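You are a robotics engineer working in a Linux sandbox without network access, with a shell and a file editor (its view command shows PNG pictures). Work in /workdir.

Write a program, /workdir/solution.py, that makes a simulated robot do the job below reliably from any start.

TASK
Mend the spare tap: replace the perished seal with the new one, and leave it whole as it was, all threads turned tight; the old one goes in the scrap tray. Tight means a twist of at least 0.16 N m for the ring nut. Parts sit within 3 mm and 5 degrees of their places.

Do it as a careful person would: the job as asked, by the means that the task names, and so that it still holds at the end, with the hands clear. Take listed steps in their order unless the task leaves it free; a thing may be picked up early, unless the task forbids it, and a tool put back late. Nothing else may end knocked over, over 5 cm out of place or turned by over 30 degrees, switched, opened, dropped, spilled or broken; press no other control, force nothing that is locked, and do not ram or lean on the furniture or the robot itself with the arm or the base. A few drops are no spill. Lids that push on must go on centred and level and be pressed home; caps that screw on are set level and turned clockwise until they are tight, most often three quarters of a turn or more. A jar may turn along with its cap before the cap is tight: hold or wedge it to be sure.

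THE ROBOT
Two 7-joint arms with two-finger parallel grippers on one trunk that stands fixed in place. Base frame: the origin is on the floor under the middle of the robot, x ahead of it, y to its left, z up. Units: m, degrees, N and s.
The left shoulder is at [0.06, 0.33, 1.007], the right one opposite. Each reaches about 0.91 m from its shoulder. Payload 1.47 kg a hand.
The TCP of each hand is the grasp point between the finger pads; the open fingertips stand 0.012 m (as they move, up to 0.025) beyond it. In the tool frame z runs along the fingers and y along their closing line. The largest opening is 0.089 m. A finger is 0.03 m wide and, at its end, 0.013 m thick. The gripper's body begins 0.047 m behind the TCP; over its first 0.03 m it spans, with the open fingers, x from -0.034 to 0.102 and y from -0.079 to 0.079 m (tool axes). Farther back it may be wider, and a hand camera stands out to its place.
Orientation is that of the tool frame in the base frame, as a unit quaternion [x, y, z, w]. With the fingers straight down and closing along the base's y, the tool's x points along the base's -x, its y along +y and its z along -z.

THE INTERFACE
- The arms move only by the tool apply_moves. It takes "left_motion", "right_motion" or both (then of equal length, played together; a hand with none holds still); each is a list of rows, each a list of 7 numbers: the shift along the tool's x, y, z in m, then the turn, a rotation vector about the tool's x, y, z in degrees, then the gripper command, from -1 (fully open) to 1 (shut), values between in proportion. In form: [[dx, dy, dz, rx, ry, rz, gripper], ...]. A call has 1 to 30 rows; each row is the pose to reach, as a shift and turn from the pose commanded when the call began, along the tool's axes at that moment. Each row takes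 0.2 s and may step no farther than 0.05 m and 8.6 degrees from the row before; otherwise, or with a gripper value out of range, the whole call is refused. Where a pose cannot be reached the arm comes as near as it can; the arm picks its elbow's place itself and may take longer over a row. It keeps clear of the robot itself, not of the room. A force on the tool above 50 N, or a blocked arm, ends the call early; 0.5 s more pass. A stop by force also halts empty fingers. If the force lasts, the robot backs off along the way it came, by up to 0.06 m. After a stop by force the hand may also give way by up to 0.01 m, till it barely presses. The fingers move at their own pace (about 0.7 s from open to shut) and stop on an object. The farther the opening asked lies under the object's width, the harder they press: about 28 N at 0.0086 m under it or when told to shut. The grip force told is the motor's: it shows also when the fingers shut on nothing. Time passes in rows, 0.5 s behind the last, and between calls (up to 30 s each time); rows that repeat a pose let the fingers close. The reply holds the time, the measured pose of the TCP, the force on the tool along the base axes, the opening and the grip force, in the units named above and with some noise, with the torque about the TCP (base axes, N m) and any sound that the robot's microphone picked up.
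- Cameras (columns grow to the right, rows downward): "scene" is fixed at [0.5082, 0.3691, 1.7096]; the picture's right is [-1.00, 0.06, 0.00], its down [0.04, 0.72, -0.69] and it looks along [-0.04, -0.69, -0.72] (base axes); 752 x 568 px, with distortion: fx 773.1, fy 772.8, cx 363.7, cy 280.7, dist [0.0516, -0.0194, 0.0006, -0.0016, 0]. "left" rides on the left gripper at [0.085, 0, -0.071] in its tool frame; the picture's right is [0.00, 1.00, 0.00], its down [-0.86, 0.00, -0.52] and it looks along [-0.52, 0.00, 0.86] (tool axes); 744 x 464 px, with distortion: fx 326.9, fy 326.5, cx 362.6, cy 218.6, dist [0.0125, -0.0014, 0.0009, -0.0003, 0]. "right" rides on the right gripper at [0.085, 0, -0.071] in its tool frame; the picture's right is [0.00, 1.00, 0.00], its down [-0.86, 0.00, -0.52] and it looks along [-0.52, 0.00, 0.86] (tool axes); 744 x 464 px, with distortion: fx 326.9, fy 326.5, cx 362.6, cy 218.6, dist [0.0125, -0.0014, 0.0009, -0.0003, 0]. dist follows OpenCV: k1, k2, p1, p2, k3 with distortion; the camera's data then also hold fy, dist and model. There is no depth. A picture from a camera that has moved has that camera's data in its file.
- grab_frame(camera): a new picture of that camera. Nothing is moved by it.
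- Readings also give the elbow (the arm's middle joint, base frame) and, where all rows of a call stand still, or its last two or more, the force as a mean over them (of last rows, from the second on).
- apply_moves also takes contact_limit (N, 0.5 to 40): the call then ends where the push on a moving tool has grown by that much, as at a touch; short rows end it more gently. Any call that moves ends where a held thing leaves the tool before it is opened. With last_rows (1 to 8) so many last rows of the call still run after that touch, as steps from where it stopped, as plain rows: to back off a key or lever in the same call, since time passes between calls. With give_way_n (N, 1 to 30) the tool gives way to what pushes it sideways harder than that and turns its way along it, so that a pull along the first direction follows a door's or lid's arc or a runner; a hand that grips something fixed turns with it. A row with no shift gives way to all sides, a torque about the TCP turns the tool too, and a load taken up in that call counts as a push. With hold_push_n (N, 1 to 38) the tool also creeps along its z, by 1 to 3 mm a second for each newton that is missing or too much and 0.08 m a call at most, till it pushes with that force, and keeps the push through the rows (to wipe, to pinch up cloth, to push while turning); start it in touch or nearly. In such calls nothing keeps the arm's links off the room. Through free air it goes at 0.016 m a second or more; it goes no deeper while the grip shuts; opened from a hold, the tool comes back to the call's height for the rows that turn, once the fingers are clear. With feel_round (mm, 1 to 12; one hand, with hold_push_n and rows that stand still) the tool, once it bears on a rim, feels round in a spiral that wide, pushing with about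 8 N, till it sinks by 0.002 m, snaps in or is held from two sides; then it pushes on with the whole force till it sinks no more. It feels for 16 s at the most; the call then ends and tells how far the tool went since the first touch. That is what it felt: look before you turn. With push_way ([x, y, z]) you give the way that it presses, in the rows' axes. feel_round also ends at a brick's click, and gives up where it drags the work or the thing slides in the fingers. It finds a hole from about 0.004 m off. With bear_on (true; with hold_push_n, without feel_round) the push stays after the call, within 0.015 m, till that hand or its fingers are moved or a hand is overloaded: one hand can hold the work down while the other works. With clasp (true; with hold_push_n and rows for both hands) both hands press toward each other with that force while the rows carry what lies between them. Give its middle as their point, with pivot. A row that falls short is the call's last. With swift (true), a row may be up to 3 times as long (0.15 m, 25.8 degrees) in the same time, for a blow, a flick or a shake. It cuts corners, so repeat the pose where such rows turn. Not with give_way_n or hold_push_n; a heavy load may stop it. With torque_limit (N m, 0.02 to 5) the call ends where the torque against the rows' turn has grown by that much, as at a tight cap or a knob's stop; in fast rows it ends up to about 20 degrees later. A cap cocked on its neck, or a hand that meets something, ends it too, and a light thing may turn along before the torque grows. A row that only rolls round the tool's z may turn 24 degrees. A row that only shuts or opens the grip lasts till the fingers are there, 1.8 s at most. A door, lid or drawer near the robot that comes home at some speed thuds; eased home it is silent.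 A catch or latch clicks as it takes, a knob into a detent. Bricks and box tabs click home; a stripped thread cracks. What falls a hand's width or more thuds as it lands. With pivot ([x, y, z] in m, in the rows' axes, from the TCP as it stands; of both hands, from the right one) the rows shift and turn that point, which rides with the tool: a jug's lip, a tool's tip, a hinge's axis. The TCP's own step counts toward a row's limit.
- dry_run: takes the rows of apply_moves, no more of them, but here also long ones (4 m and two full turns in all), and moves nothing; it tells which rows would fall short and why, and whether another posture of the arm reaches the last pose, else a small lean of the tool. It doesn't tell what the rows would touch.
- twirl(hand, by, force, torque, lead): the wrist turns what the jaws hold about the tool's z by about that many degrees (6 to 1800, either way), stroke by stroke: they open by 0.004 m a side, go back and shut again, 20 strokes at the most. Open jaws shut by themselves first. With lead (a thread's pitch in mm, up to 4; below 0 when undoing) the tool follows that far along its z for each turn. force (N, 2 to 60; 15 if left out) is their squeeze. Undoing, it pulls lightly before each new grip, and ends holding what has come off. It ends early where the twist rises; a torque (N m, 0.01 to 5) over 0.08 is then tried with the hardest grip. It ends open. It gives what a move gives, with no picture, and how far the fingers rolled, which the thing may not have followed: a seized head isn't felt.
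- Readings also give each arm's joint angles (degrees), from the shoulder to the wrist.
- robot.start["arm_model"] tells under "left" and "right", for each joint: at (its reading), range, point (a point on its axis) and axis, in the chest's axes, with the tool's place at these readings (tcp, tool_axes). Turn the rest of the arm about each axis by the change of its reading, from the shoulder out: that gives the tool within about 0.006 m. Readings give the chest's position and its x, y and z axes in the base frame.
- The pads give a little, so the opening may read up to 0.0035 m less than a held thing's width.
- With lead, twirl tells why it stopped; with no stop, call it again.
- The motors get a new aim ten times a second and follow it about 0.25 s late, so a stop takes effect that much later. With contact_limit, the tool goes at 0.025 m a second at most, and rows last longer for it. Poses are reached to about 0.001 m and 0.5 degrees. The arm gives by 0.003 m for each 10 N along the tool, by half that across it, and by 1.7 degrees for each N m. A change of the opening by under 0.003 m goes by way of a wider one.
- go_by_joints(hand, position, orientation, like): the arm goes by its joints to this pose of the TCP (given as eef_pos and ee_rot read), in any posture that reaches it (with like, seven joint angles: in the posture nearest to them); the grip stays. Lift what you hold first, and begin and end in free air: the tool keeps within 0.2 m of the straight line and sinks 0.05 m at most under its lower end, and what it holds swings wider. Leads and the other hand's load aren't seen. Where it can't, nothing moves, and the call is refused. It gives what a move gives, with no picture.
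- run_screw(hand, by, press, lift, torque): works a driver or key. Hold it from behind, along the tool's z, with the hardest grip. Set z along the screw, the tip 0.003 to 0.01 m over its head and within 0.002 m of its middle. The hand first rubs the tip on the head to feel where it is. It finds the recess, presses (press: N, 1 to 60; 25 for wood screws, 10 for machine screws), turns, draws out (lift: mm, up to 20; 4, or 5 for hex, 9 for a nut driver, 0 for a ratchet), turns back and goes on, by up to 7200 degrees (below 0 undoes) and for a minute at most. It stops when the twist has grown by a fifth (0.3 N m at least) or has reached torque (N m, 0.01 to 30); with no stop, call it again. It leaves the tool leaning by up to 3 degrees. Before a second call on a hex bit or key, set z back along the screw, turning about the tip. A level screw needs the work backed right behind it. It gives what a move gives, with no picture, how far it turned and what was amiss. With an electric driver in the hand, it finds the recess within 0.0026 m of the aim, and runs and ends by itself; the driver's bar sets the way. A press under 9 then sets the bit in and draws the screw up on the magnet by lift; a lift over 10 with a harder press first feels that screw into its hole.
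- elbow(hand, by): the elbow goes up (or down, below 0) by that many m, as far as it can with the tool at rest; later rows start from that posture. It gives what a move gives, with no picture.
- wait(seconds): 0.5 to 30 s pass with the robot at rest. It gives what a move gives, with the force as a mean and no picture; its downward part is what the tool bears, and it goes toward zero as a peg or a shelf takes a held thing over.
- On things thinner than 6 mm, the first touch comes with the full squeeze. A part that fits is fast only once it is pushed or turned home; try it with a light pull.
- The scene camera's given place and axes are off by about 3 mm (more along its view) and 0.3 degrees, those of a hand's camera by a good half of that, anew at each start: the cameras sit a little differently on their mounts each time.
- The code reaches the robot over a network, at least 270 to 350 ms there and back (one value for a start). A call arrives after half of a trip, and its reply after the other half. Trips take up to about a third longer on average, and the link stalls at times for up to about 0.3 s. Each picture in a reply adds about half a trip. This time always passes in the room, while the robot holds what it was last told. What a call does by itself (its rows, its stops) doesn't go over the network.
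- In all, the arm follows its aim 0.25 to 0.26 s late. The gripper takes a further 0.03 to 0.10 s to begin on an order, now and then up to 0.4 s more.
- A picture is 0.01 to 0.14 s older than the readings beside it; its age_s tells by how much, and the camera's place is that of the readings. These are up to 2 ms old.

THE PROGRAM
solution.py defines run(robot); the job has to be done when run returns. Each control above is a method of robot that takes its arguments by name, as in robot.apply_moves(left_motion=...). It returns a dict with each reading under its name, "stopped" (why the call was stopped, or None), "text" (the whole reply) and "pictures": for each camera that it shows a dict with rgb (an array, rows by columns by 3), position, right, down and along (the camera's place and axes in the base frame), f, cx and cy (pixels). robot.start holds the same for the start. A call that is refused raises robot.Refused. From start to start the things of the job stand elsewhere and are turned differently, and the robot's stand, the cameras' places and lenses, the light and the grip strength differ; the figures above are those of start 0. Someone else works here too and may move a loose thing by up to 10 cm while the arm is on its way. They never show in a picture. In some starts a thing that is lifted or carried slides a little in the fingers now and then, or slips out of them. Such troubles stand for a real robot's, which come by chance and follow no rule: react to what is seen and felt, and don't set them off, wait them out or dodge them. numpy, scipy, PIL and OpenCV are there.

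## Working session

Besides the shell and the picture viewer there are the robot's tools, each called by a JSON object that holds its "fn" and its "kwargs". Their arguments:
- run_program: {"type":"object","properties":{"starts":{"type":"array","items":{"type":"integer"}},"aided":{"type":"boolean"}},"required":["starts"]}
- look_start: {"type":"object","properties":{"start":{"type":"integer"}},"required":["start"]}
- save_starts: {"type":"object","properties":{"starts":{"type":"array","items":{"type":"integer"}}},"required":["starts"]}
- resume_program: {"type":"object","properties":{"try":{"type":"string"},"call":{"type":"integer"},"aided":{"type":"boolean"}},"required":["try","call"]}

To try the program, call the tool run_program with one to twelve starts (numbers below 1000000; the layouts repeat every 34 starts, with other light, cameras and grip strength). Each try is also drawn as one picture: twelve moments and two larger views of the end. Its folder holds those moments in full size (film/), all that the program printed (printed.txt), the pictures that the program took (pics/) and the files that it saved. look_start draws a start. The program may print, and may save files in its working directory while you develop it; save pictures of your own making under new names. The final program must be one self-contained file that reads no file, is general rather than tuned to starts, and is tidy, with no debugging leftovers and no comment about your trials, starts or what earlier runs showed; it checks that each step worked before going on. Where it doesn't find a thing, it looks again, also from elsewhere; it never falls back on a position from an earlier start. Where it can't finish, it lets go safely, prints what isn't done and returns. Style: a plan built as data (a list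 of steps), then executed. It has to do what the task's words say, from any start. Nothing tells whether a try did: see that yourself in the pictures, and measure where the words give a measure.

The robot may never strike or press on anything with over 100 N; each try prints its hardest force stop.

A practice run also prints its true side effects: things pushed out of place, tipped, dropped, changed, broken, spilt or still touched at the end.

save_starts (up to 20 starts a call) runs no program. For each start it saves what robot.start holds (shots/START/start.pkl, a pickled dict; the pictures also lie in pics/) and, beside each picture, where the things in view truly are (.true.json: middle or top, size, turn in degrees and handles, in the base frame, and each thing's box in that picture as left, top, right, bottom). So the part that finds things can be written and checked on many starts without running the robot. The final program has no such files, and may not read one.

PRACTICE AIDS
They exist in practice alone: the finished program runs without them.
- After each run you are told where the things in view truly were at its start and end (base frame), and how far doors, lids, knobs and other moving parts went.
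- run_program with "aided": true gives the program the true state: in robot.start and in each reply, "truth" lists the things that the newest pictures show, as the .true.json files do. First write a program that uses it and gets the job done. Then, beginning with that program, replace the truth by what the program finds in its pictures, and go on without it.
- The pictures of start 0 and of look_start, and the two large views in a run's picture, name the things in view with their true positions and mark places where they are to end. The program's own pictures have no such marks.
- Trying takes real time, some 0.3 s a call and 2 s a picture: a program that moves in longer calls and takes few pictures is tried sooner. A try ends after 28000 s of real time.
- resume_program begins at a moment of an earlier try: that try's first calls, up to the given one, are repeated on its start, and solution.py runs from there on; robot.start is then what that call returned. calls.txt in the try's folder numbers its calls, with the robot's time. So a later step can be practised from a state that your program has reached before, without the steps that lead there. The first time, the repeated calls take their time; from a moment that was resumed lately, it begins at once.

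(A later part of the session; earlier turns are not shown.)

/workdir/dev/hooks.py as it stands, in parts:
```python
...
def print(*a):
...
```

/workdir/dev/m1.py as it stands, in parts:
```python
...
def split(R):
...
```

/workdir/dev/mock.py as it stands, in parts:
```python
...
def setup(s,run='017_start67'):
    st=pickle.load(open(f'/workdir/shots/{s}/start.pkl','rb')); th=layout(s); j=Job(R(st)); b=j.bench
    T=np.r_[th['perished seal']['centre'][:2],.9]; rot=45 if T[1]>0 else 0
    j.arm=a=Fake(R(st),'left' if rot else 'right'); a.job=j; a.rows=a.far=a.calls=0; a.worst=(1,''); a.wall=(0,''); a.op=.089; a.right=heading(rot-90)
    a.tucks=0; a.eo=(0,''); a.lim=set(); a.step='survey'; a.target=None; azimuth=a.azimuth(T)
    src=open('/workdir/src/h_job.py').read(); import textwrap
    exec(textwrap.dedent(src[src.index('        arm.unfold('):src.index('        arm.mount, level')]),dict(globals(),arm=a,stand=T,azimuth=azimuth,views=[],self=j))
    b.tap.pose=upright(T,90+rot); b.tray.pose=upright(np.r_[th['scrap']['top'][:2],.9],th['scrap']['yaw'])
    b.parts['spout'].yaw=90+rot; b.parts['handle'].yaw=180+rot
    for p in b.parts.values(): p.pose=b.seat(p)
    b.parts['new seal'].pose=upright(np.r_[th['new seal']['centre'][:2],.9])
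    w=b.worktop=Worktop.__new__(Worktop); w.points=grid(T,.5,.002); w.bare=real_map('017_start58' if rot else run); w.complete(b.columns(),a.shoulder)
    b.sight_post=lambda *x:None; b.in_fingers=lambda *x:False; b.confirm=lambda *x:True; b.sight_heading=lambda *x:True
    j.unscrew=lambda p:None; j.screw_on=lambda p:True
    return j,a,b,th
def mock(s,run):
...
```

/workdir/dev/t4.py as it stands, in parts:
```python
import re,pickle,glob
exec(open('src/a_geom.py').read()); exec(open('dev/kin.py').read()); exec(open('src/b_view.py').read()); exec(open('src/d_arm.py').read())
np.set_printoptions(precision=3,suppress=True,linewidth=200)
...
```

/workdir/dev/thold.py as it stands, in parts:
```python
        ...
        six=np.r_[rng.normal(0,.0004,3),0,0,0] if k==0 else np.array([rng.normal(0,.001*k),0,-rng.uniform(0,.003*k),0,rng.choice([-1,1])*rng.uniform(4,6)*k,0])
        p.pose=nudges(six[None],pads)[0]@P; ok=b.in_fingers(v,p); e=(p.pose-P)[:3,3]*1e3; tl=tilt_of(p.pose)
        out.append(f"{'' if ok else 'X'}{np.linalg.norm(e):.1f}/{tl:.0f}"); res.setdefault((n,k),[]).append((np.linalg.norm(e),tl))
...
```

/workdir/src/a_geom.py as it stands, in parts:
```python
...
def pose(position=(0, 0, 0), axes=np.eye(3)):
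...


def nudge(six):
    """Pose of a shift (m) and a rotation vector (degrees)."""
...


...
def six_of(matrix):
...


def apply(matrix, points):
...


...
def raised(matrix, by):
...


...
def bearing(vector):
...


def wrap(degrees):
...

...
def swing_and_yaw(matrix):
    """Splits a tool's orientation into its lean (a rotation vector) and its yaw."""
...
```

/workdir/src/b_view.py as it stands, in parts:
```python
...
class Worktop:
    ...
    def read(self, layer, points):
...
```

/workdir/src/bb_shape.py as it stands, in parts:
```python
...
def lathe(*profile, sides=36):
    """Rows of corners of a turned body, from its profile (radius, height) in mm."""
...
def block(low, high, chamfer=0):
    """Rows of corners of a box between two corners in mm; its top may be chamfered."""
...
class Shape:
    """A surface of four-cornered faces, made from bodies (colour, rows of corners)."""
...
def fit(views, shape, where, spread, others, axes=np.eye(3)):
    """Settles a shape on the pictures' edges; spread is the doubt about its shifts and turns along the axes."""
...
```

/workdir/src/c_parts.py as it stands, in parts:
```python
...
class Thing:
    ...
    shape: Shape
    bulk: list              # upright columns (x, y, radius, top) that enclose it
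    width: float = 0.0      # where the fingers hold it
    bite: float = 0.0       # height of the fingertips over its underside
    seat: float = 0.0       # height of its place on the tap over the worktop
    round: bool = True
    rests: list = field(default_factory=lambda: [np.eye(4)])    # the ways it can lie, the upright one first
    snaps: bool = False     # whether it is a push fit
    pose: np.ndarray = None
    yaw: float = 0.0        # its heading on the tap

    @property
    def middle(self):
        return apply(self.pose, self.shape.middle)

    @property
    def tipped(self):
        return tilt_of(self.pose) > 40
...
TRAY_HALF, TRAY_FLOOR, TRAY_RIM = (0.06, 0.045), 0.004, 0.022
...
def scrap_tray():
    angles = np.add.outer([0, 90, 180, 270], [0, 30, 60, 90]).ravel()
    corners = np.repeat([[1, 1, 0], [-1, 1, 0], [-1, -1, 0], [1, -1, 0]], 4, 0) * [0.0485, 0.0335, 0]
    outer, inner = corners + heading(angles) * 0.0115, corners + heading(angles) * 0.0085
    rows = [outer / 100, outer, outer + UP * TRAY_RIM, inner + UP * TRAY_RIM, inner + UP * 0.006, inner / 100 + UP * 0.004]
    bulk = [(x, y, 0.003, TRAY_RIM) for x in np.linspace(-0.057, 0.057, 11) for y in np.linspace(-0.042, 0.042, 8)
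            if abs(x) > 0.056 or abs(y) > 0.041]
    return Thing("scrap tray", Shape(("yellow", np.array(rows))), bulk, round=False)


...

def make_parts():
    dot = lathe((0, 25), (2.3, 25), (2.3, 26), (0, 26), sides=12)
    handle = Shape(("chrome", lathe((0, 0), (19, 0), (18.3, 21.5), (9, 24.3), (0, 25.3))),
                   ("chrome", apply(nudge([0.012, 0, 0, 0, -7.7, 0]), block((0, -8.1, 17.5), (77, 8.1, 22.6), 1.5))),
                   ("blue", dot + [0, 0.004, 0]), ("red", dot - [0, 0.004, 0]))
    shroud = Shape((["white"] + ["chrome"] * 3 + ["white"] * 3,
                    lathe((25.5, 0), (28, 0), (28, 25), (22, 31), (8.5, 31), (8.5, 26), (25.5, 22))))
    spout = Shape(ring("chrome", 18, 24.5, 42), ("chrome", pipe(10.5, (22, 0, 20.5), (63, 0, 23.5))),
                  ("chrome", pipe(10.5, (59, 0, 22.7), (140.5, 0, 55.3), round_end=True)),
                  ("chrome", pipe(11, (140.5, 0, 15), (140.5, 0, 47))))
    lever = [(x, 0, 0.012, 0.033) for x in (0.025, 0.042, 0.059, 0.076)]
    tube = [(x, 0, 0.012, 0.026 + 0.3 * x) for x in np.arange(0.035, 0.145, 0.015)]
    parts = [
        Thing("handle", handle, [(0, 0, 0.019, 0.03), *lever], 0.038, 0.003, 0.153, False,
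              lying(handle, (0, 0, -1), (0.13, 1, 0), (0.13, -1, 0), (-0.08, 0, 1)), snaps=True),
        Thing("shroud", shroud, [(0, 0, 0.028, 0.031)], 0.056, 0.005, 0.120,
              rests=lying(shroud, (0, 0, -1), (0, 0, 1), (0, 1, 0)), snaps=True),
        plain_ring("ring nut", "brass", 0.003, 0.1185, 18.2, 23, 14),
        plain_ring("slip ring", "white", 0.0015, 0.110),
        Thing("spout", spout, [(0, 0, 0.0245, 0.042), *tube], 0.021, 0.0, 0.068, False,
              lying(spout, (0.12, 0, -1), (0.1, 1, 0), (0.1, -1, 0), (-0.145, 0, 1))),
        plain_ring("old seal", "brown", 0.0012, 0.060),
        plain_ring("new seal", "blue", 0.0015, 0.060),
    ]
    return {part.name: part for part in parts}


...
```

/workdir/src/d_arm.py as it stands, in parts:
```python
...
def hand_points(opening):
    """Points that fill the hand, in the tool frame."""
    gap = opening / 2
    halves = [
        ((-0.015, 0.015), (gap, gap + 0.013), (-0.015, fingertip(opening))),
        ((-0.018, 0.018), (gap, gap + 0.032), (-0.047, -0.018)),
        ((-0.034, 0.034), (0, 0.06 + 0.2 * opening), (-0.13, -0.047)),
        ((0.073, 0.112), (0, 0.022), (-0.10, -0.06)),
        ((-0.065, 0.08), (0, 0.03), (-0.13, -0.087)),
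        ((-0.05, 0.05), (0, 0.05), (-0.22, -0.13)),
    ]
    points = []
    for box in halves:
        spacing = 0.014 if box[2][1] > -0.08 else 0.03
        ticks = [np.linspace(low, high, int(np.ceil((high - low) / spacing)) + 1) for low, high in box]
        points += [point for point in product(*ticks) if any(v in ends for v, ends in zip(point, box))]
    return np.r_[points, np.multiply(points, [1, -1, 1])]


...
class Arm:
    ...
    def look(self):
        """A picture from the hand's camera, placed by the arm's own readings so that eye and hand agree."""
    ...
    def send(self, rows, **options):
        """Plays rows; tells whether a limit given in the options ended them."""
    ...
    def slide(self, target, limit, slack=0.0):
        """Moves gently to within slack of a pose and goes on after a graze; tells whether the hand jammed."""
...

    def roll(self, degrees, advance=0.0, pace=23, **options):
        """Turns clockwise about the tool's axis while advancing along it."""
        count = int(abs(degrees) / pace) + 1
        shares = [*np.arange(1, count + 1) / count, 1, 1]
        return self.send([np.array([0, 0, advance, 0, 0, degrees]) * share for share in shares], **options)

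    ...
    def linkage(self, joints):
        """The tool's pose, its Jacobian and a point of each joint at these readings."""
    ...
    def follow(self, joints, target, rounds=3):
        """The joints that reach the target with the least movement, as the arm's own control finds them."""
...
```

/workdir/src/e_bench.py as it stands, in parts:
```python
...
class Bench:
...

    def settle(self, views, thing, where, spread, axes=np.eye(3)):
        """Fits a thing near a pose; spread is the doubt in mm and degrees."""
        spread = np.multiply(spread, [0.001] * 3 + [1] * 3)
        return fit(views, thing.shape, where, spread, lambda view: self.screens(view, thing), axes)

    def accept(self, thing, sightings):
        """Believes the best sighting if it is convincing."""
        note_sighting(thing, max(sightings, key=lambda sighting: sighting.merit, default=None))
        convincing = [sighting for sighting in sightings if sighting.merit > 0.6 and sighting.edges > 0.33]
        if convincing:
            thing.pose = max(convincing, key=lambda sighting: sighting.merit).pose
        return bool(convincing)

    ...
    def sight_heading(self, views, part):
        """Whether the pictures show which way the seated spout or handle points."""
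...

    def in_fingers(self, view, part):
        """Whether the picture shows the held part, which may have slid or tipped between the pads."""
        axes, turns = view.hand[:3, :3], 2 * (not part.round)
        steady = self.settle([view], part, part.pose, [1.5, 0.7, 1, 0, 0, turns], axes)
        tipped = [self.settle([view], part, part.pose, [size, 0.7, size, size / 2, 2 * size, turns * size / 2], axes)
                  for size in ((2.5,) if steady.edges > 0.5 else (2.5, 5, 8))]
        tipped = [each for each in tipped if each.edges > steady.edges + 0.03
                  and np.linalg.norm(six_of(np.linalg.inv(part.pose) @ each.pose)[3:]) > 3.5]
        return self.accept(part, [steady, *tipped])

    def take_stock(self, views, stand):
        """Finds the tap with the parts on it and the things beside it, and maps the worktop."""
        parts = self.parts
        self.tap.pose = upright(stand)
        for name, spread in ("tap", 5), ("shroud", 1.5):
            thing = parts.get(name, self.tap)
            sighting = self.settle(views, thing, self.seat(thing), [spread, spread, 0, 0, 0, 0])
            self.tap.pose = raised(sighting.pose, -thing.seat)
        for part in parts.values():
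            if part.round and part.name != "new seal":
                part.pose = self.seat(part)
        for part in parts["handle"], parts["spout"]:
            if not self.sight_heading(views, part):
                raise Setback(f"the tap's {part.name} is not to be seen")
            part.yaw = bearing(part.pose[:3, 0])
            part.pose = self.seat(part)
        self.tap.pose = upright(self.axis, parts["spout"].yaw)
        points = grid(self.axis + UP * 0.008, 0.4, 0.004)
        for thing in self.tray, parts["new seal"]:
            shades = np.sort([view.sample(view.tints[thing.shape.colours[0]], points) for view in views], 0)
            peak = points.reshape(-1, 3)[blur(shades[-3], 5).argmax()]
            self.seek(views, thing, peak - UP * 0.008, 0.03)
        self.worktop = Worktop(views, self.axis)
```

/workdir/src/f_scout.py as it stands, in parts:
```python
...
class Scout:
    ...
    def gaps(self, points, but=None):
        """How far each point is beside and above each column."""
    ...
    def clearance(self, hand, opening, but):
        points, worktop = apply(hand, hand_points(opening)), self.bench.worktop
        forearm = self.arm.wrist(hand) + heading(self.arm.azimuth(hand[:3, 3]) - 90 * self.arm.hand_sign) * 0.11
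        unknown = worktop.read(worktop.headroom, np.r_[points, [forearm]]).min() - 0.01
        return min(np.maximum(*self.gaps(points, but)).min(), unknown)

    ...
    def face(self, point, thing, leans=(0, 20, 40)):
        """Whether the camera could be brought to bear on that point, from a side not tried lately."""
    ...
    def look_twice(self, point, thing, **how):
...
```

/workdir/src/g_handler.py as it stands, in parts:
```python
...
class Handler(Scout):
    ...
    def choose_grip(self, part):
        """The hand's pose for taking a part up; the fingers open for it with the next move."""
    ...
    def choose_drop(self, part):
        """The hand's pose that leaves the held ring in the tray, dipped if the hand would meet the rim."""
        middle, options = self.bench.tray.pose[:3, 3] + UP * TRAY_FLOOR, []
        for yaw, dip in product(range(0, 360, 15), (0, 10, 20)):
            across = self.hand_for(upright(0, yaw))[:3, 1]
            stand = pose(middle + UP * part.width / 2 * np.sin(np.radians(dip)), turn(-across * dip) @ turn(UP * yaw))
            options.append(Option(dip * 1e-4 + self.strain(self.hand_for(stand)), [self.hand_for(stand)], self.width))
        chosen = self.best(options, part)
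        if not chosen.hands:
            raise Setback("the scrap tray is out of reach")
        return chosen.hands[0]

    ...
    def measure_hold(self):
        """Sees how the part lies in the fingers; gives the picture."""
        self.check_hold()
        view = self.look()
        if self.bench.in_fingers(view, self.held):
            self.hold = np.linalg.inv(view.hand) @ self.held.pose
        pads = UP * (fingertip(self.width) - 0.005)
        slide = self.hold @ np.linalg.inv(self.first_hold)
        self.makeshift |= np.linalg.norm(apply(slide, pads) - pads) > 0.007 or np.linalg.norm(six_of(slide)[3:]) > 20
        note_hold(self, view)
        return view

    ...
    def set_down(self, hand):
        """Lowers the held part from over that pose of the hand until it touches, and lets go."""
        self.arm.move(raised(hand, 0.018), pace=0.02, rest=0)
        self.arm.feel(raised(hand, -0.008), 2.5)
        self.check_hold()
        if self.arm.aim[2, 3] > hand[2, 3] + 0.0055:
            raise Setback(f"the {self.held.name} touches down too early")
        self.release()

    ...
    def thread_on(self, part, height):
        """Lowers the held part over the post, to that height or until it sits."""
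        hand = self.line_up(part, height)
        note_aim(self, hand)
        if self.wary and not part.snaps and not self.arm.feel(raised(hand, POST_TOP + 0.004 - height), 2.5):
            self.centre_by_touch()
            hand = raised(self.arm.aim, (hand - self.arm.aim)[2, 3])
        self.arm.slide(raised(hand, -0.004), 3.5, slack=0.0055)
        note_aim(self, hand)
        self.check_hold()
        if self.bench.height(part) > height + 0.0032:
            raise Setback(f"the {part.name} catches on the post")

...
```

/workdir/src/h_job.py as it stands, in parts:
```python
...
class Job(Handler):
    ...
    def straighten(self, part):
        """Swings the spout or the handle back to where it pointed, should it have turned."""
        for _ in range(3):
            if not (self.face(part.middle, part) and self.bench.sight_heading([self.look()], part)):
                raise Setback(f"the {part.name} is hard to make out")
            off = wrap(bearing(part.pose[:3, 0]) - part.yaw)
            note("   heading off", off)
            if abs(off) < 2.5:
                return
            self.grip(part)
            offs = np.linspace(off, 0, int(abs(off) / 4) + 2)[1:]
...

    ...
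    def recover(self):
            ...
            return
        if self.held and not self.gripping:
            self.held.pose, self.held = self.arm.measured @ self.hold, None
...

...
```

```bash
cd /workdir; export OMP_NUM_THREADS=1 OPENBLAS_NUM_THREADS=1; python3 - <<'EOF'
def sub(f,a,b,n=1):
    s=open(f).read(); assert s.count(a)>=1,(f,a); open(f,'w').write(s.replace(a,b,n))
s=open('src/c_parts.py').read()
a=s.index('def make_parts'); b=s.index('    shroud = Shape')
s=s[:a]+'''def handle_shape(slope, lever):
    dot = lathe((0, 25), (2.3, 25), (2.3, 26), (0, 26), sides=12)
    return Shape(("chrome", lathe((0, 0), (19, 0), (18.3, 21.5), (9, 24.3), (0, 25.3))),
                 ("chrome", apply(nudge([0.012, 0, 0, 0, -slope, 0]), lever)),
                 ("blue", dot + [0, 0.004, 0]), ("red", dot - [0, 0.004, 0]))


def make_parts():
    handle = handle_shape(7.7, block((0, -8, 17.5), (77, 8, 22.5)))
'''+s[b:]
open('src/c_parts.py','w').write(s)
sub('src/c_parts.py','''(-0.08, 0, 1)), snaps=True),''','''(-0.08, 0, 1), (0.36, 0, -1)), snaps=True,
              close_up=handle_shape(8.6, block((0, -8.3, 17.2), (77, 8.3, 22.2), chamfer=1.45))),''')
sub('src/c_parts.py','''    pose: np.ndarray = None
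''','''    close_up: Shape = None  # a finer shape, if more shows of it in the fingers
    pose: np.ndarray = None
''')
sub('src/c_parts.py','''    bulk = [(x, y, 0.003, TRAY_RIM) for x in np.linspace(-0.057, 0.057, 11) for y in np.linspace(-0.042, 0.042, 8)
            if abs(x) > 0.056 or abs(y) > 0.041]
''','''    rim = np.linspace(outer, np.roll(outer, 1, 0), 17).reshape(-1, 3)
    bulk = [(x, y, 0.004, TRAY_RIM) for x, y, _ in rim[np.unique(np.rint(rim / 0.005), axis=0, return_index=True)[1]]]
''')
sub('src/d_arm.py','spacing = 0.014 if box[2][1] > -0.08 else 0.03','spacing = 0.008 if box[2][1] > 0 else 0.014 if box[2][1] > -0.08 else 0.03')
sub('src/e_bench.py','''spread, axes=np.eye(3)):
        """Fits a thing''','''spread, axes=np.eye(3), shape=None):
        """Fits a thing''')
sub('src/e_bench.py','fit(views, thing.shape, where, spread','fit(views, shape or thing.shape, where, spread')
s=open('src/e_bench.py').read()
a=s.index('    def in_fingers'); b=s.index('    def take_stock')
s=s[:a]+'''    def in_fingers(self, view, part, gripped):
        """Whether the picture shows the held part, which may have slid or tipped from where it was gripped."""
        def settle(*spread):
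            return self.settle([view], part, gripped, spread, view.hand[:3, :3], part.close_up)

        turns = 2 * (not part.round)
        steady = settle(1.5, 0.7, 1, 0, 0, turns)
        sizes = [2.5] if steady.edges > 0.5 else [2.5, 5, 8]
        slid = [settle(size, 0.7, size, size / 2, 2 * size, turns * size / 2) for size in sizes]
        slid = [each for each in slid if each.edges > steady.edges + 0.03
                and np.linalg.norm(six_of(np.linalg.inv(steady.pose) @ each.pose) * ([1200] * 3 + [1] * 3)) > 4.2]
        return self.accept(part, [steady, *slid], least=0.53)

'''+s[b:]
open('src/e_bench.py','w').write(s)
sub('src/e_bench.py','def accept(self, thing, sightings):','def accept(self, thing, sightings, least=0.6):')
sub('src/e_bench.py','sighting.merit > 0.6 and sighting.edges > 0.33]','sighting.merit > least and sighting.edges > 0.55 * least]')
sub('src/g_handler.py','''        if self.bench.in_fingers(view, self.held):''','''        if self.bench.in_fingers(view, self.held, view.hand @ self.first_hold):''')
sub('src/f_scout.py','''        points, worktop = apply(hand, hand_points(opening)), self.bench.worktop
''','''        """The room round the hand; coming over ground that is merely unknown weighs less than meeting a thing."""
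        points, worktop = apply(hand, hand_points(opening)), self.bench.worktop
''')
sub('src/f_scout.py','but)).min(), unknown)','but)).min(), max(unknown, unknown / 5))')
sub('src/g_handler.py','(0, 10, 20)):\n            across','range(0, 50, 10)):\n            across')
sub('src/g_handler.py','''hand[2, 3] + 0.0055:''','''hand[2, 3] + 0.0055 and len(self.failures) < 3:''')
sub('src/g_handler.py','''        self.arm.slide(raised(hand, -0.004), 3.5, slack=0.0055)
''','''        if self.arm.slide(raised(hand, -0.004), 3.5, slack=0.0055) and self.wary and part.snaps:
            self.arm.feel_round()
''')
sub('src/d_arm.py','''    def roll(self''','''    def feel_round(self):
        """Pushes down and feels round in a spiral for the way in."""
        self.send([np.zeros(6)] * 2, hold_push_n=8, feel_round=4, push_way=(-self.aim[2, :3]).tolist())

    def roll(self''')
sub('src/h_job.py','''            if not (self.face(part.middle, part) and self.bench.sight_heading([self.look()], part)):
''','''            views = self.look_twice(part.middle, part)
            if not (views and self.bench.sight_heading(views, part)):
''')
sub('src/h_job.py','''        if self.held and not self.gripping:''','''        self.makeshift |= len(self.failures) % 3 == 0      # time for a fresh grip
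        if self.held and not self.gripping:''')
sub('dev/thold.py','b.in_fingers(v,p)','b.in_fingers(v,p,p.pose)')
EOF
cat > /tmp/t9.py <<'EOF'
exec(open('/workdir/dev/mock.py').read().split("if __name__")[0])
print(len(scrap_tray().bulk), len(hand_points(.05)))
for s in eval(sys.argv[1]):
    j,a,b,th=setup(s,'017_start100'); p=b.parts['old seal']
    for n in 'handle','shroud','ring nut','slip ring','spout': b.parts[n].pose=None
    h=j.choose_grip(p); j.held=p; j.hold=np.linalg.inv(h)@p.pose; d=j.choose_drop(p)
    pts=apply(d,hand_points(.062)); real=np.maximum(*j.gaps(pts,p)).min()
    L=a.linkage(a.follow(np.array([0,-15,0,80,0,90,0.]),d,30))[2]
    print(s,'grip lean',round(np.linalg.norm(swing_and_yaw(h)[0])),'drop yaw',round(wrap(swing_and_yaw(d)[1]-bearing(b.tray.pose[:3,0]))),'lean',round(np.linalg.norm(swing_and_yaw(d)[0])),'real',round(real*1e3),'room',round(j.clearance(d,.062,p)*1e3),'wall',round(((L[3:]-b.axis)@a.right).max(),2),flush=True)
EOF
python3 /tmp/t9.py "range(17)" > /tmp/o1.txt & python3 /tmp/t9.py "range(17,34)" > /tmp/o2.txt; wait; cat /tmp/o1.txt /tmp/o2.txt | paste - -;  python3 dev/thold.py handle 018_start101 018_start134 018_start108 017_start58 | tail -3
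```

```text
76 880	0 grip lean 55 drop yaw 88 lean 45 real 11 room 11 wall 0.13
1 grip lean 55 drop yaw -86 lean 35 real 10 room 10 wall 0.3	2 grip lean 55 drop yaw 88 lean 45 real 11 room 11 wall 0.06
3 grip lean 55 drop yaw 93 lean 45 real 11 room 11 wall 0.17	4 grip lean 55 drop yaw 83 lean 45 real 10 room 10 wall 0.16
5 grip lean 55 drop yaw -89 lean 45 real 12 room 12 wall 0.24	6 grip lean 55 drop yaw 93 lean 25 real 11 room 11 wall 0.23
7 grip lean 55 drop yaw 79 lean 35 real 9 room 9 wall 0.23	8 grip lean 55 drop yaw -96 lean 45 real 10 room 10 wall 0.29
9 grip lean 55 drop yaw 80 lean 45 real 10 room 10 wall 0.26	10 grip lean 55 drop yaw 92 lean 35 real 11 room 11 wall 0.26
11 grip lean 55 drop yaw 86 lean 45 real 11 room 11 wall 0.27	12 grip lean 55 drop yaw 85 lean 45 real 10 room 10 wall 0.24
13 grip lean 55 drop yaw 92 lean 45 real 11 room 11 wall 0.27	14 grip lean 55 drop yaw 97 lean 45 real 10 room 10 wall 0.15
15 grip lean 55 drop yaw -96 lean 45 real 10 room 10 wall 0.29	16 grip lean 55 drop yaw 95 lean 45 real 11 room 11 wall 0.29
76 880	17 grip lean 55 drop yaw 92 lean 45 real 11 room 11 wall 0.27
18 grip lean 55 drop yaw 87 lean 45 real 11 room 11 wall 0.29	19 grip lean 55 drop yaw -82 lean 45 real 10 room 10 wall 0.25
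20 grip lean 55 drop yaw 87 lean 45 real 11 room 11 wall 0.21	21 grip lean 55 drop yaw 86 lean 35 real 10 room 10 wall 0.26
22 grip lean 55 drop yaw -89 lean 45 real 12 room 12 wall 0.18	23 grip lean 55 drop yaw 90 lean 35 real 12 room 12 wall 0.22
24 grip lean 55 drop yaw 42 lean 55 real -2 room -3 wall 0.13	25 grip lean 55 drop yaw 81 lean 35 real 10 room 10 wall 0.16
26 grip lean 55 drop yaw 87 lean 45 real 11 room 11 wall 0.19	27 grip lean 55 drop yaw 90 lean 35 real 12 room 12 wall 0.26
28 grip lean 55 drop yaw 92 lean 35 real 11 room 11 wall 0.28	29 grip lean 55 drop yaw 84 lean 45 real 10 room 10 wall 0.23
30 grip lean 55 drop yaw -85 lean 45 real 11 room 11 wall 0.16	31 grip lean 55 drop yaw 97 lean 45 real 10 room 10 wall 0.28
32 grip lean 55 drop yaw -80 lean 45 real 9 room 9 wall 0.24	33 grip lean 55 drop yaw 92 lean 45 real 11 room 11 wall 0.29
('handle', 0) 14 median [0.6 0. ] bad 1
('handle', 1) 14 median [1.1 3. ] bad 7
('handle', 2) 14 median [0.8 1.5] bad 1
```

```bash
cd /workdir; ls; wc -l src/*.py; cat build.sh; ls runs | tail -20
```

```text
build.sh
dev
pics
runs
shots
solution.py
src
start0
tab.py
  113 src/a_geom.py
  179 src/b_view.py
  174 src/bb_shape.py
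  148 src/c_parts.py
  269 src/d_arm.py
  167 src/e_bench.py
  156 src/f_scout.py
  291 src/g_handler.py
  207 src/h_job.py
 1704 total
#!/bin/bash
# usage: build.sh [extra files...]
cd /workdir && cat src/*.py "$@" > solution.py && python3 -c "import ast;ast.parse(open('solution.py').read())" && wc -l solution.py
012_start41
012_start46
012_start58
012_start59
013_start35
014_start35
014_start44
014_start58
015_start35
015_start44
015_start67
016_start35
016_start44
016_start67
017_start100
017_start58
017_start67
018_start101
018_start108
018_start134
```

```bash
cd /workdir; cat src/a_geom.py src/b_view.py src/bb_shape.py
```

```text
"""Mends the spare tap: strips it, changes the seal and puts it together again."""
import re
from contextlib import suppress
from copy import copy
from dataclasses import dataclass, field
from functools import cached_property, lru_cache
from itertools import accumulate, combinations, islice, product, takewhile

import cv2
import numpy as np
from scipy import ndimage
from scipy.optimize import least_squares
from scipy.spatial.distance import cdist
from scipy.spatial.transform import Rotation


class Setback(Exception):
    """A step went wrong in a way that another go may mend."""


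# ---------------------------------------------------------------- geometry

UP = np.array([0.0, 0.0, 1.0])


def turn(degrees):
    """Rotation matrix of a rotation vector."""
    return cv2.Rodrigues(np.radians(degrees, dtype=float))[0]


def pose(position=(0, 0, 0), axes=np.eye(3)):
    matrix = np.eye(4)
    matrix[:3, :3], matrix[:3, 3] = axes, position
    return matrix


def nudge(six):
    """Pose of a shift (m) and a rotation vector (degrees)."""
    return pose(six[:3], turn(six[3:]))


def nudges(sixes, frame):
    """Movements of the base frame for many shifts and turns, given about a frame's origin along its axes."""
    moves = np.tile(np.eye(4), (len(sixes), 1, 1))
    moves[:, :3, :3], moves[:, :3, 3] = Rotation.from_rotvec(sixes[:, 3:], degrees=True).as_matrix(), sixes[:, :3]
    return frame @ moves @ np.linalg.inv(frame)


def six_of(matrix):
    return np.r_[matrix[:3, 3], Rotation.from_matrix(matrix[:3, :3]).as_rotvec(degrees=True)]


def apply(matrix, points):
    return points @ matrix[:3, :3].T + matrix[:3, 3]


def unit(vectors):
    return vectors / (np.linalg.norm(vectors, axis=-1, keepdims=True) + 1e-12)


def raised(matrix, by):
    return pose(UP * by) @ matrix


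def heading(degrees):
    angle = np.radians(degrees)
    return np.stack([np.cos(angle), np.sin(angle), 0 * angle], -1)


def bearing(vector):
    return np.degrees(np.arctan2(vector[1], vector[0]))


def wrap(degrees):
    return (degrees + 180) % 360 - 180


def upright(position, yaw=0.0):
    return pose(position, turn(UP * yaw))


def tilt_of(matrix):
    return np.degrees(np.arccos(np.clip(matrix[2, 2], -1, 1)))


FINGERS_DOWN = np.diag([1.0, -1.0, -1.0])


def tool(position, yaw, lean=0.0):
    """Tool pose with the camera towards yaw and the fingers leaning that way."""
    return pose(position, turn(UP * yaw) @ turn([0, -lean, 0]) @ FINGERS_DOWN)


def swing_and_yaw(matrix):
    """Splits a tool's orientation into its lean (a rotation vector) and its yaw."""
    back = -matrix[:3, 2]
    axis = np.array([-back[1], back[0], 0])
    size = np.linalg.norm(axis)
    swing = axis / max(size, 1e-9) * np.degrees(np.arctan2(size, back[2]))
    return swing, bearing(turn(-swing) @ matrix[:3, 0])


def grid(centre, half, step):
    """A level square of points round the centre."""
    ticks = np.arange(-round(half / step), round(half / step) + 1) * step
    x, y = np.meshgrid(ticks, ticks, indexing="ij")
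    return np.stack([x, y, 0 * x], -1) + centre


def blur(image, sigma):
    return cv2.GaussianBlur(image, (0, 0), sigma)


# ---------------------------------------------------------------- pictures

class View:
    """A white-balanced picture with the camera that took it."""

    def __init__(self, picture):
        axes = np.transpose([picture["right"], picture["down"], picture["along"]])
        self.pose = self.given = pose(picture["position"], axes)     # as it truly is, and as it is said to be
        self.focal = np.array([picture["f"], picture["fy"]])
        self.middle = np.array([picture["cx"], picture["cy"]])
        self.dist = picture["dist"]
        self.hand = self.opening = None     # of the hand that carries the camera
        rgb = picture["rgb"].astype(np.float32)
        light = rgb.mean(2, keepdims=True)
        exposed = (light[..., 0] > 25) & (light[..., 0] < 235)
        self.rgb = rgb / np.median((rgb / (light + 1e-3))[exposed], 0)
        self.shade = np.log(self.rgb.mean(2) + 15)

    def project(self, points):
        local = (points - self.pose[:3, 3]) @ self.pose[:3, :3]
        x, y = np.moveaxis(local[..., :2] / np.maximum(local[..., 2:], 1e-3), -1, 0)
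        k1, k2, p1, p2, _ = self.dist
        r = np.minimum(x * x + y * y, 3)
        gain = 1 + k1 * r + k2 * r * r + 2 * p1 * y + 2 * p2 * x
        return np.stack([x * gain + p2 * r, y * gain + p1 * r], -1) * self.focal + self.middle

    def shows(self, points):
        pixels = self.project(points)
        return ((pixels > 2) & (pixels < np.array(self.shade.shape[::-1]) - 3)).all(-1)

    def sample(self, image, points, outside=0.0):
        """The image's values where a two-dimensional array of points shows."""
        pixels = self.project(points).astype(np.float32)
        return cv2.remap(image, pixels, None, cv2.INTER_LINEAR, borderValue=[outside] * 3)

    def texture(self, points):
        """The fine grain on a grid of points, with strong edges damped."""
        flat = self.sample(self.shade, points, np.nan)
        return np.tanh(np.nan_to_num(blur(flat, 0.8) - blur(flat, 3)) / 0.08)

    @cached_property
    def tints(self):
        """How much each pixel is of each colour, from 0 to 1."""
        r, g, b = cv2.split(blur(self.rgb, 0.7))
        warmth = (r - b) / (r + 20)
        amounts = {
            "red": np.minimum((r - g) / (r + 20) - 0.2, 0.6 - 1.6 * (g - b) / (abs(r - b) + 10)) / 0.25,
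            "blue": ((b - r) / (b + 20) - 0.15) / 0.3,
            "yellow": np.minimum((g - b) / (g + 20) - 0.2, (g - 0.55 * r) / (r + 20) * 3) / 0.3,
            "brass": np.maximum(np.minimum((g - b) / (g + 20) - 0.03, g / 200 - 0.3) / 0.15, (g - 180) / 30),
            "brown": np.minimum(warmth - 0.1, 0.8 - g / (r + 1)) / 0.1,
            "white": np.minimum((g - 85) / 50, 2.5 - 10 * abs(warmth)),
        }
        amounts["chrome"] = amounts["white"]
        return {colour: np.clip(amount, 0, 1) for colour, amount in amounts.items()}

    @cached_property
    def edges(self):
        """Edges as vectors at twice their angle, so that both senses agree; sharp first, then ever wider."""
        soft = np.sqrt(blur(self.rgb, 0.7) + 10)
        slopes = ((cv2.Sobel(soft, -1, 1, 0) + 1j * cv2.Sobel(soft, -1, 0, 1)) ** 2).mean(2)
        slopes /= cv2.dilate(abs(slopes), np.ones((3, 3))) + 2.0
        sharp = np.dstack([slopes.real, slopes.imag]).astype(np.float32)
        return [blur(sharp, sigma) * np.hypot(1, sigma / 0.9) for sigma in (0.4, 1.2, 2.5)]

    def without(self, faces):
        """The view with no edge and no colour where these faces show."""
        cover = np.zeros(self.shade.shape, np.uint8)
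        for corners in np.rint(self.project(faces[self.shows(faces).any(1)])).astype(np.int32):
            cv2.fillConvexPoly(cover, corners, 1)
        free = 1 - cv2.dilate(cover, np.ones((7, 7)))
        rest = copy(self)
        rest.edges = [layer * free[..., None] for layer in self.edges]
        rest.tints = {colour: layer * free for colour, layer in self.tints.items()}
        return rest


def likeness(first, second):
    """Local correlation of two textures."""
    spread = (blur(first * first, 4) + 0.01) * (blur(second * second, 4) + 0.01)
    return blur(first * second, 4) / np.sqrt(spread)


def find_stand(views, radius=0.053):
    """Where most views agree on the red stand of the tap, or None."""
    step, best, where = 0.005, 1.15, None
    size = 2 * round(radius / step) - 1
    disc = cv2.getStructuringElement(cv2.MORPH_ELLIPSE, (size, size)).astype(np.float32)
    reds = [view.tints["red"] for view in views]
    for height in np.arange(0.6, 1.15, 0.01):
        points = grid([0.55, 0, height], 0.65, step)
        shares = [cv2.filter2D(view.sample(red, points), -1, disc / disc.sum()) for view, red in zip(views, reds)]
        votes = np.sqrt(np.maximum(shares, 0)).sum(0)
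        if votes.max() > best:
            best, where = votes.max(), points.reshape(-1, 3)[votes.argmax()]
    return where


def texture_matches(views, centre, step, reach, half=14):
    """Pairs of (view, ray) that meet on the same speck of the worktop."""
    points = grid(centre, 0.26, step)
    flats = [view.texture(points) for view in views]
    wide = half + reach
    spots = range(wide, len(points) - wide, 2 * half)
    for (a, b), i, j in product(combinations(range(len(views)), 2), spots, spots):
        patch = flats[a][i - half:i + half + 1, j - half:j + half + 1]
        if not patch.all():
            continue
        window = flats[b][i - wide:i + wide + 1, j - wide:j + wide + 1]
        score = cv2.matchTemplate(window, patch, cv2.TM_CCOEFF_NORMED)
        u, v = np.unravel_index(score.argmax(), score.shape)
        if score[u, v] > 0.65 and 0 < min(u, v) and max(u, v) < 2 * reach:
            low, top, high = np.transpose([score[u - 1:u + 2, v], score[u, v - 1:v + 2]])
            shift = np.array([u, v]) - reach + (low - high) / (2 * (low + high - 2 * top))
            ends = (views[a], points[i, j]), (views[b], points[i, j] + np.r_[shift, 0] * step)
            yield [(view.given, apply(np.linalg.inv(view.pose), point)) for view, point in ends]


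def calibrate(views, centre):
    """The hand camera's error on its mount and the worktop's height."""
    unknown = np.r_[np.zeros(6), centre[2]]
    for step, reach in (0.002, 12), (0.0012, 4):
        matches = list(texture_matches(views, np.r_[centre[:2], unknown[6]], step, reach))
        if len(matches) < 25:
            raise Setback("the pictures of the worktop do not agree")
        given, rays = (np.array([[end[k] for end in match] for match in matches]) for k in (0, 1))

        def gaps(x):
            cameras = given @ nudge(x[:6])
            ways = np.einsum("nkij,nkj->nki", cameras[..., :3, :3], rays)
            hits = cameras[..., :3, 3] + ways * ((x[6] - cameras[..., 2, 3]) / ways[..., 2])[..., None]
            return np.r_[(hits[:, 0] - hits[:, 1])[:, :2].ravel() / 0.0004, x[:3] / 0.002, x[3:6] / 0.3]

        for loss in "soft_l1", "cauchy":
            unknown = least_squares(gaps, unknown, loss=loss, x_scale=[1e-3] * 3 + [0.2] * 3 + [1e-3]).x
        for view in views:
            view.pose = view.given @ nudge(unknown[:6])
    return nudge(unknown[:6]), unknown[6]


class Worktop:
    """A map of the bare worktop: the places whose grain two views agree on."""

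    STEP = 0.002

    def __init__(self, views, centre):
        self.points = grid(centre, 0.5, self.STEP)
        grains = [view.texture(self.points) for view in views]
        pairs = list(combinations(range(len(views)), 2))
        agreement = np.array([likeness(grains[a], grains[b]) for a, b in pairs])
        means = np.array([(grains[a] + grains[b]) / 2 for a, b in pairs])
        self.grain = np.take_along_axis(means, agreement.argmax(0)[None], 0)[0]
        bare = ndimage.binary_closing(agreement.max(0) > 0.65, iterations=3)
        self.bare = ndimage.binary_opening(bare, iterations=5)
        self.margin = self.headroom = None

    def read(self, layer, points):
        cells = np.rint((points[..., :2] - self.points[0, 0, :2]) / self.STEP).astype(int)
        return layer[tuple(np.moveaxis(cells.clip(0, len(layer) - 1), -1, 0))]

    def complete(self, columns, shoulder):
        """Counts in what known things hide; the air before the worktop's edge is free for the hand."""
        known = self.bare.copy()
        for x, y, radius, _ in columns:
            known |= np.hypot(self.points[..., 0] - x, self.points[..., 1] - y) < radius + 0.03
        pieces, _ = ndimage.label(ndimage.binary_closing(known, iterations=5))
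        middle = len(known) // 2
        known = pieces == pieces[middle, middle]
        outward = (self.points - shoulder) * [1, 1, 0]
        distance = np.linalg.norm(outward, axis=-1)
        before = np.any([self.read(known, shoulder + outward * k) for k in np.arange(1, 4, 0.15)], 0)
        free = known | (before & (distance < distance[middle, middle]))
        self.margin, self.headroom = (self.depth(area) for area in (known, free))

    def depth(self, area):
        """How far each place lies inside an area; negative outside."""
        return (ndimage.distance_transform_edt(area) - ndimage.distance_transform_edt(~area)) * self.STEP


# ---------------------------------------------------------------- shapes and how they show in pictures

def lathe(*profile, sides=36):
    """Rows of corners of a turned body, from its profile (radius, height) in mm."""
    round_about = heading(np.linspace(0, 360, sides, endpoint=False))
    return np.array([max(radius, 0.1) * round_about + UP * height for radius, height in profile]) / 1000


def block(low, high, chamfer=0):
    """Rows of corners of a box between two corners in mm; its top may be chamfered."""
    square, half = np.array([[1, -1, 0], [1, 1, 0], [-1, 1, 0], [-1, -1, 0]]), np.subtract(high, low) / 2
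    top = [(half, half[2] - chamfer), (half - chamfer, half[2])] if chamfer else [(half, half[2])]
    levels = (half / 100, -half[2]), (half, -half[2]), *top, (half / 100, half[2])
    return (np.array([square * size + UP * level for size, level in levels]) + half + low) / 1000


def pipe(radius, start, end, round_end=False):
    """Rows of corners of a round bar between two points in mm."""
    way = np.subtract(end, start)
    dome = heading(np.array([0, 30, 60, 90]))[:, :2] if round_end else np.array([[1, 0], [0, 0]])
    rows = lathe((0, 0), (radius, 0), *(dome * radius + [0, np.linalg.norm(way)]), sides=20)
    return apply(pose(np.divide(start, 1000), Rotation.align_vectors(way, UP)[0].as_matrix()), rows)


class Shape:
    """A surface of four-cornered faces, made from bodies (colour, rows of corners)."""

    def __init__(self, *bodies):
        faces, colours, ends, pairs = [], [], [], []
        for colour, rows in bodies:
            beside, above = np.roll(rows, -1, 1), np.roll(rows, -1, 0)
            index = len(colours) + np.arange(rows[..., 0].size).reshape(rows.shape[:2])
            faces += [*np.stack([rows, beside, np.roll(beside, -1, 0), above], 2).reshape(-1, 4, 3)]
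            colours += [*np.repeat(np.broadcast_to(colour, len(rows)), rows.shape[1])]
            for axis, other in enumerate((beside, above)):
                ends += [*np.stack([rows, other], 2).reshape(-1, 2, 3)]
                pairs += [*np.stack([index, np.roll(index, 1, axis)], 2).reshape(-1, 2)]
        self.faces, self.colours, ends = np.array(faces), np.array(colours), np.array(ends)
        spans = np.cross(self.faces[:, 2] - self.faces[:, 0], self.faces[:, 3] - self.faces[:, 1])
        self.normals = unit(spans)
        counts = np.ceil(np.linalg.norm(ends[:, 1] - ends[:, 0], axis=1) / 0.0045 - 0.1).astype(int)
        shares = np.concatenate([(np.arange(count) + 0.5) / count for count in counts])[:, None]
        starts, ways = np.repeat(ends[:, 0], counts, 0), np.repeat(ends[:, 1] - ends[:, 0], counts, 0)
        self.marks, self.strokes = starts + shares * ways, ways / np.repeat(counts, counts)[:, None]
        self.pairs = np.repeat(pairs, counts, 0)
        dice, areas = np.random.default_rng(0), np.linalg.norm(spans, axis=1)
        self.spotted = dice.choice(len(areas), 300, p=areas / areas.sum())
        self.spots = np.einsum("nk,nki->ni", dice.dirichlet([1.5] * 4, 300), self.faces[self.spotted])
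        self.middle = self.spots.mean(0)


def hidden(view, points, things):
    """Which points lie behind a face of the things (shape, pose)."""
    pixels = view.project(points)
    gone = np.zeros(len(points), bool)
    for shape, where in things:
        faces, normals = apply(where, shape.faces), shape.normals @ where[:3, :3].T
        corners, levels = view.project(faces), (faces[:, 0] * normals).sum(1)
        near = ((corners.max(1) > pixels.min(0)) & (corners.min(1) < pixels.max(0))).all(1)
        near &= normals @ view.pose[:3, 3] > levels
        corners = corners[near]
        covered = points @ normals[near].T < levels[near] - 0.0006
        for start, end in zip(corners.transpose(1, 0, 2), np.roll(corners, -1, 1).transpose(1, 0, 2)):
            outward = (end - start) @ [[0, 1], [-1, 0]]
            covered &= pixels @ outward.T <= (start * outward).sum(1)
        gone |= covered.any(1)
    return gone


class Outline:
    """The edges and colours that a shape at a pose should show in one view, with other things before it."""

    def __init__(self, view, shape, where, others=None):
        self.view = view
        normals = shape.normals @ where[:3, :3].T
        sight = unit(view.pose[:3, 3] - apply(where, shape.faces.mean(1)))
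        facing = (normals * sight).sum(1)
        # Bare metal is bright only where it mirrors the ceiling rather than the dark worktop.
        mirrored = np.clip((2 * facing * normals[:, 2] - sight[:, 2]) / 0.3, 0.15, 1)
        light = np.where(np.isin(shape.colours, ("chrome", "brass")), mirrored, 1) * (facing > 0)
        one, other = shape.pairs.T
        crease = (normals[one] * normals[other]).sum(1) < 0.85
        contrast = np.maximum(abs(light[one] - light[other]), 0.5 * crease * np.minimum(light[one], light[other]))
        shown = np.flatnonzero(contrast > 0.07)
        lit = np.flatnonzero((light * (facing > 0.2))[shape.spotted] > 0.7)
        marks, spots = apply(where, shape.marks[shown]), apply(where, shape.spots[lit])
        points, count = np.r_[marks, spots], len(marks)
        seen = own = ~hidden(view, points, [(shape, where)])
        if others is not None:
            seen = own & view.shows(points) & ~hidden(view, points, others)
        along = (view.project(marks + shape.strokes[shown] @ where[:3, :3].T) - view.project(marks)) @ [1, 1j]
        weights, across = contrast[shown] * abs(along), -(along / (abs(along) + 1e-9)) ** 2
        self.whole, self.part = weights[own[:count]].sum(), weights[seen[:count]].sum()
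        self.marks = marks[seen[:count]]
        self.wanted = (np.c_[across.real, across.imag] * weights[:, None])[seen[:count]]
        colours = shape.colours[shape.spotted[lit]]
        self.spots = {colour: spots[seen[count:] & (colours == colour)] for colour in set(colours[seen[count:]])}

    def thinned(self):
        """The outline with just enough points for a wide search."""
        weights = np.linalg.norm(self.wanted, axis=1)
        kept = np.searchsorted(np.cumsum(weights), (np.arange(60) + 0.5) / 60 * weights.sum())
        self.marks, self.wanted = self.marks[kept], unit(self.wanted[kept]) * self.part / 60
        self.spots = {colour: spots[::4] for colour, spots in self.spots.items()}
        return self

    def match(self, moves, width):
        """For each movement, the length of outline that lies on edges, and the share of the colours that show."""
        def at(image, points):
            return self.view.sample(image, points @ moves[:, :3, :3].transpose(0, 2, 1) + moves[:, None, :3, 3])

        if len(self.marks) < 5:
            return np.zeros((2, len(moves)))
        edges = np.einsum("nki,ki->n", at(self.view.edges[width], self.marks), self.wanted)
        colours = sum(at(self.view.tints[colour], spots).sum(1) for colour, spots in self.spots.items())
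        return np.array([edges, 0 * edges + colours * self.part / max(sum(map(len, self.spots.values())), 1)])


@dataclass
class Sighting:
    """How well a shape at a pose agrees with the pictures, each from 0 to about 1."""

    pose: np.ndarray
    edges: float
    colour: float
    visible: float

    @property
    def merit(self):
        return (self.edges + 0.4 * self.colour) * min(1.0, 1.6 * self.visible) * min(1.0, 0.4 + 2 * self.colour)


def agreement(outlines, moves, width):
    """The agreement of edges and of colours for each movement."""
    total = sum(outline.part for outline in outlines) + 1e-9
    return np.concatenate([sum(outline.match(batch, width) for outline in outlines)
                           for batch in np.array_split(moves, len(moves) // 2000 + 1)], 1) / total


def fit(views, shape, where, spread, others, axes=np.eye(3)):
    """Settles a shape on the pictures' edges; spread is the doubt about its shifts and turns along the axes."""
    dice, spread = np.random.default_rng(0), np.array(spread, float)
    frame = pose(apply(where, shape.middle), axes)
    mean, scatter, found = np.zeros(6), np.eye(6), where
    for width, rounds in (2, 3), (1, 3), (0, 7):
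        outlines = [Outline(view, shape, found, others(view)) for view in views]
        undo = where @ np.linalg.inv(found)
        for _ in range(rounds):
            tries = dice.multivariate_normal(mean, scatter, 25 * np.count_nonzero(spread) ** 2 // 2 + 30)
            edges, colour = agreement(outlines, nudges(tries * spread, frame) @ undo, width)
            best = tries[np.argsort(edges + 0.1 * colour - 0.004 * (tries ** 2).sum(1))[-len(tries) // 7:]]
            scatter = 0.1 * scatter + 0.9 * (best - mean).T @ (best - mean) / len(best)
            mean = best.mean(0)
        found = nudges(mean[None] * spread, frame)[0] @ where
    outlines = [Outline(view, shape, found, others(view)) for view in views]
    visible = max(outline.part / (outline.whole + 1e-9) for outline in outlines)
    return Sighting(found, *agreement(outlines, np.eye(4)[None], 0)[:, 0], visible)


def candidates(views, shape, starts, reach, step=0.005):
    """The likeliest distinct poses among the starts, each shifted about the level by up to reach."""
    shifts = grid(np.zeros(3), reach, step).reshape(-1, 3)
    moves = nudges(np.c_[shifts, 0 * shifts], np.eye(4))
    ranked = []
    for where in starts:
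        edges, colour = agreement([Outline(view, shape, where).thinned() for view in views], moves, 2)
        merits = edges + 0.4 * colour
        ranked += [(merits[index], moves[index] @ where) for index in np.argsort(merits)[-40:]]
    kept = []
    for _, where in sorted(ranked, key=lambda each: -each[0]):
        spots = apply(where, shape.spots[:20])
        if all(abs(spots - other).max() > 0.018 for other in kept):
            kept.append(spots)
            yield where
```

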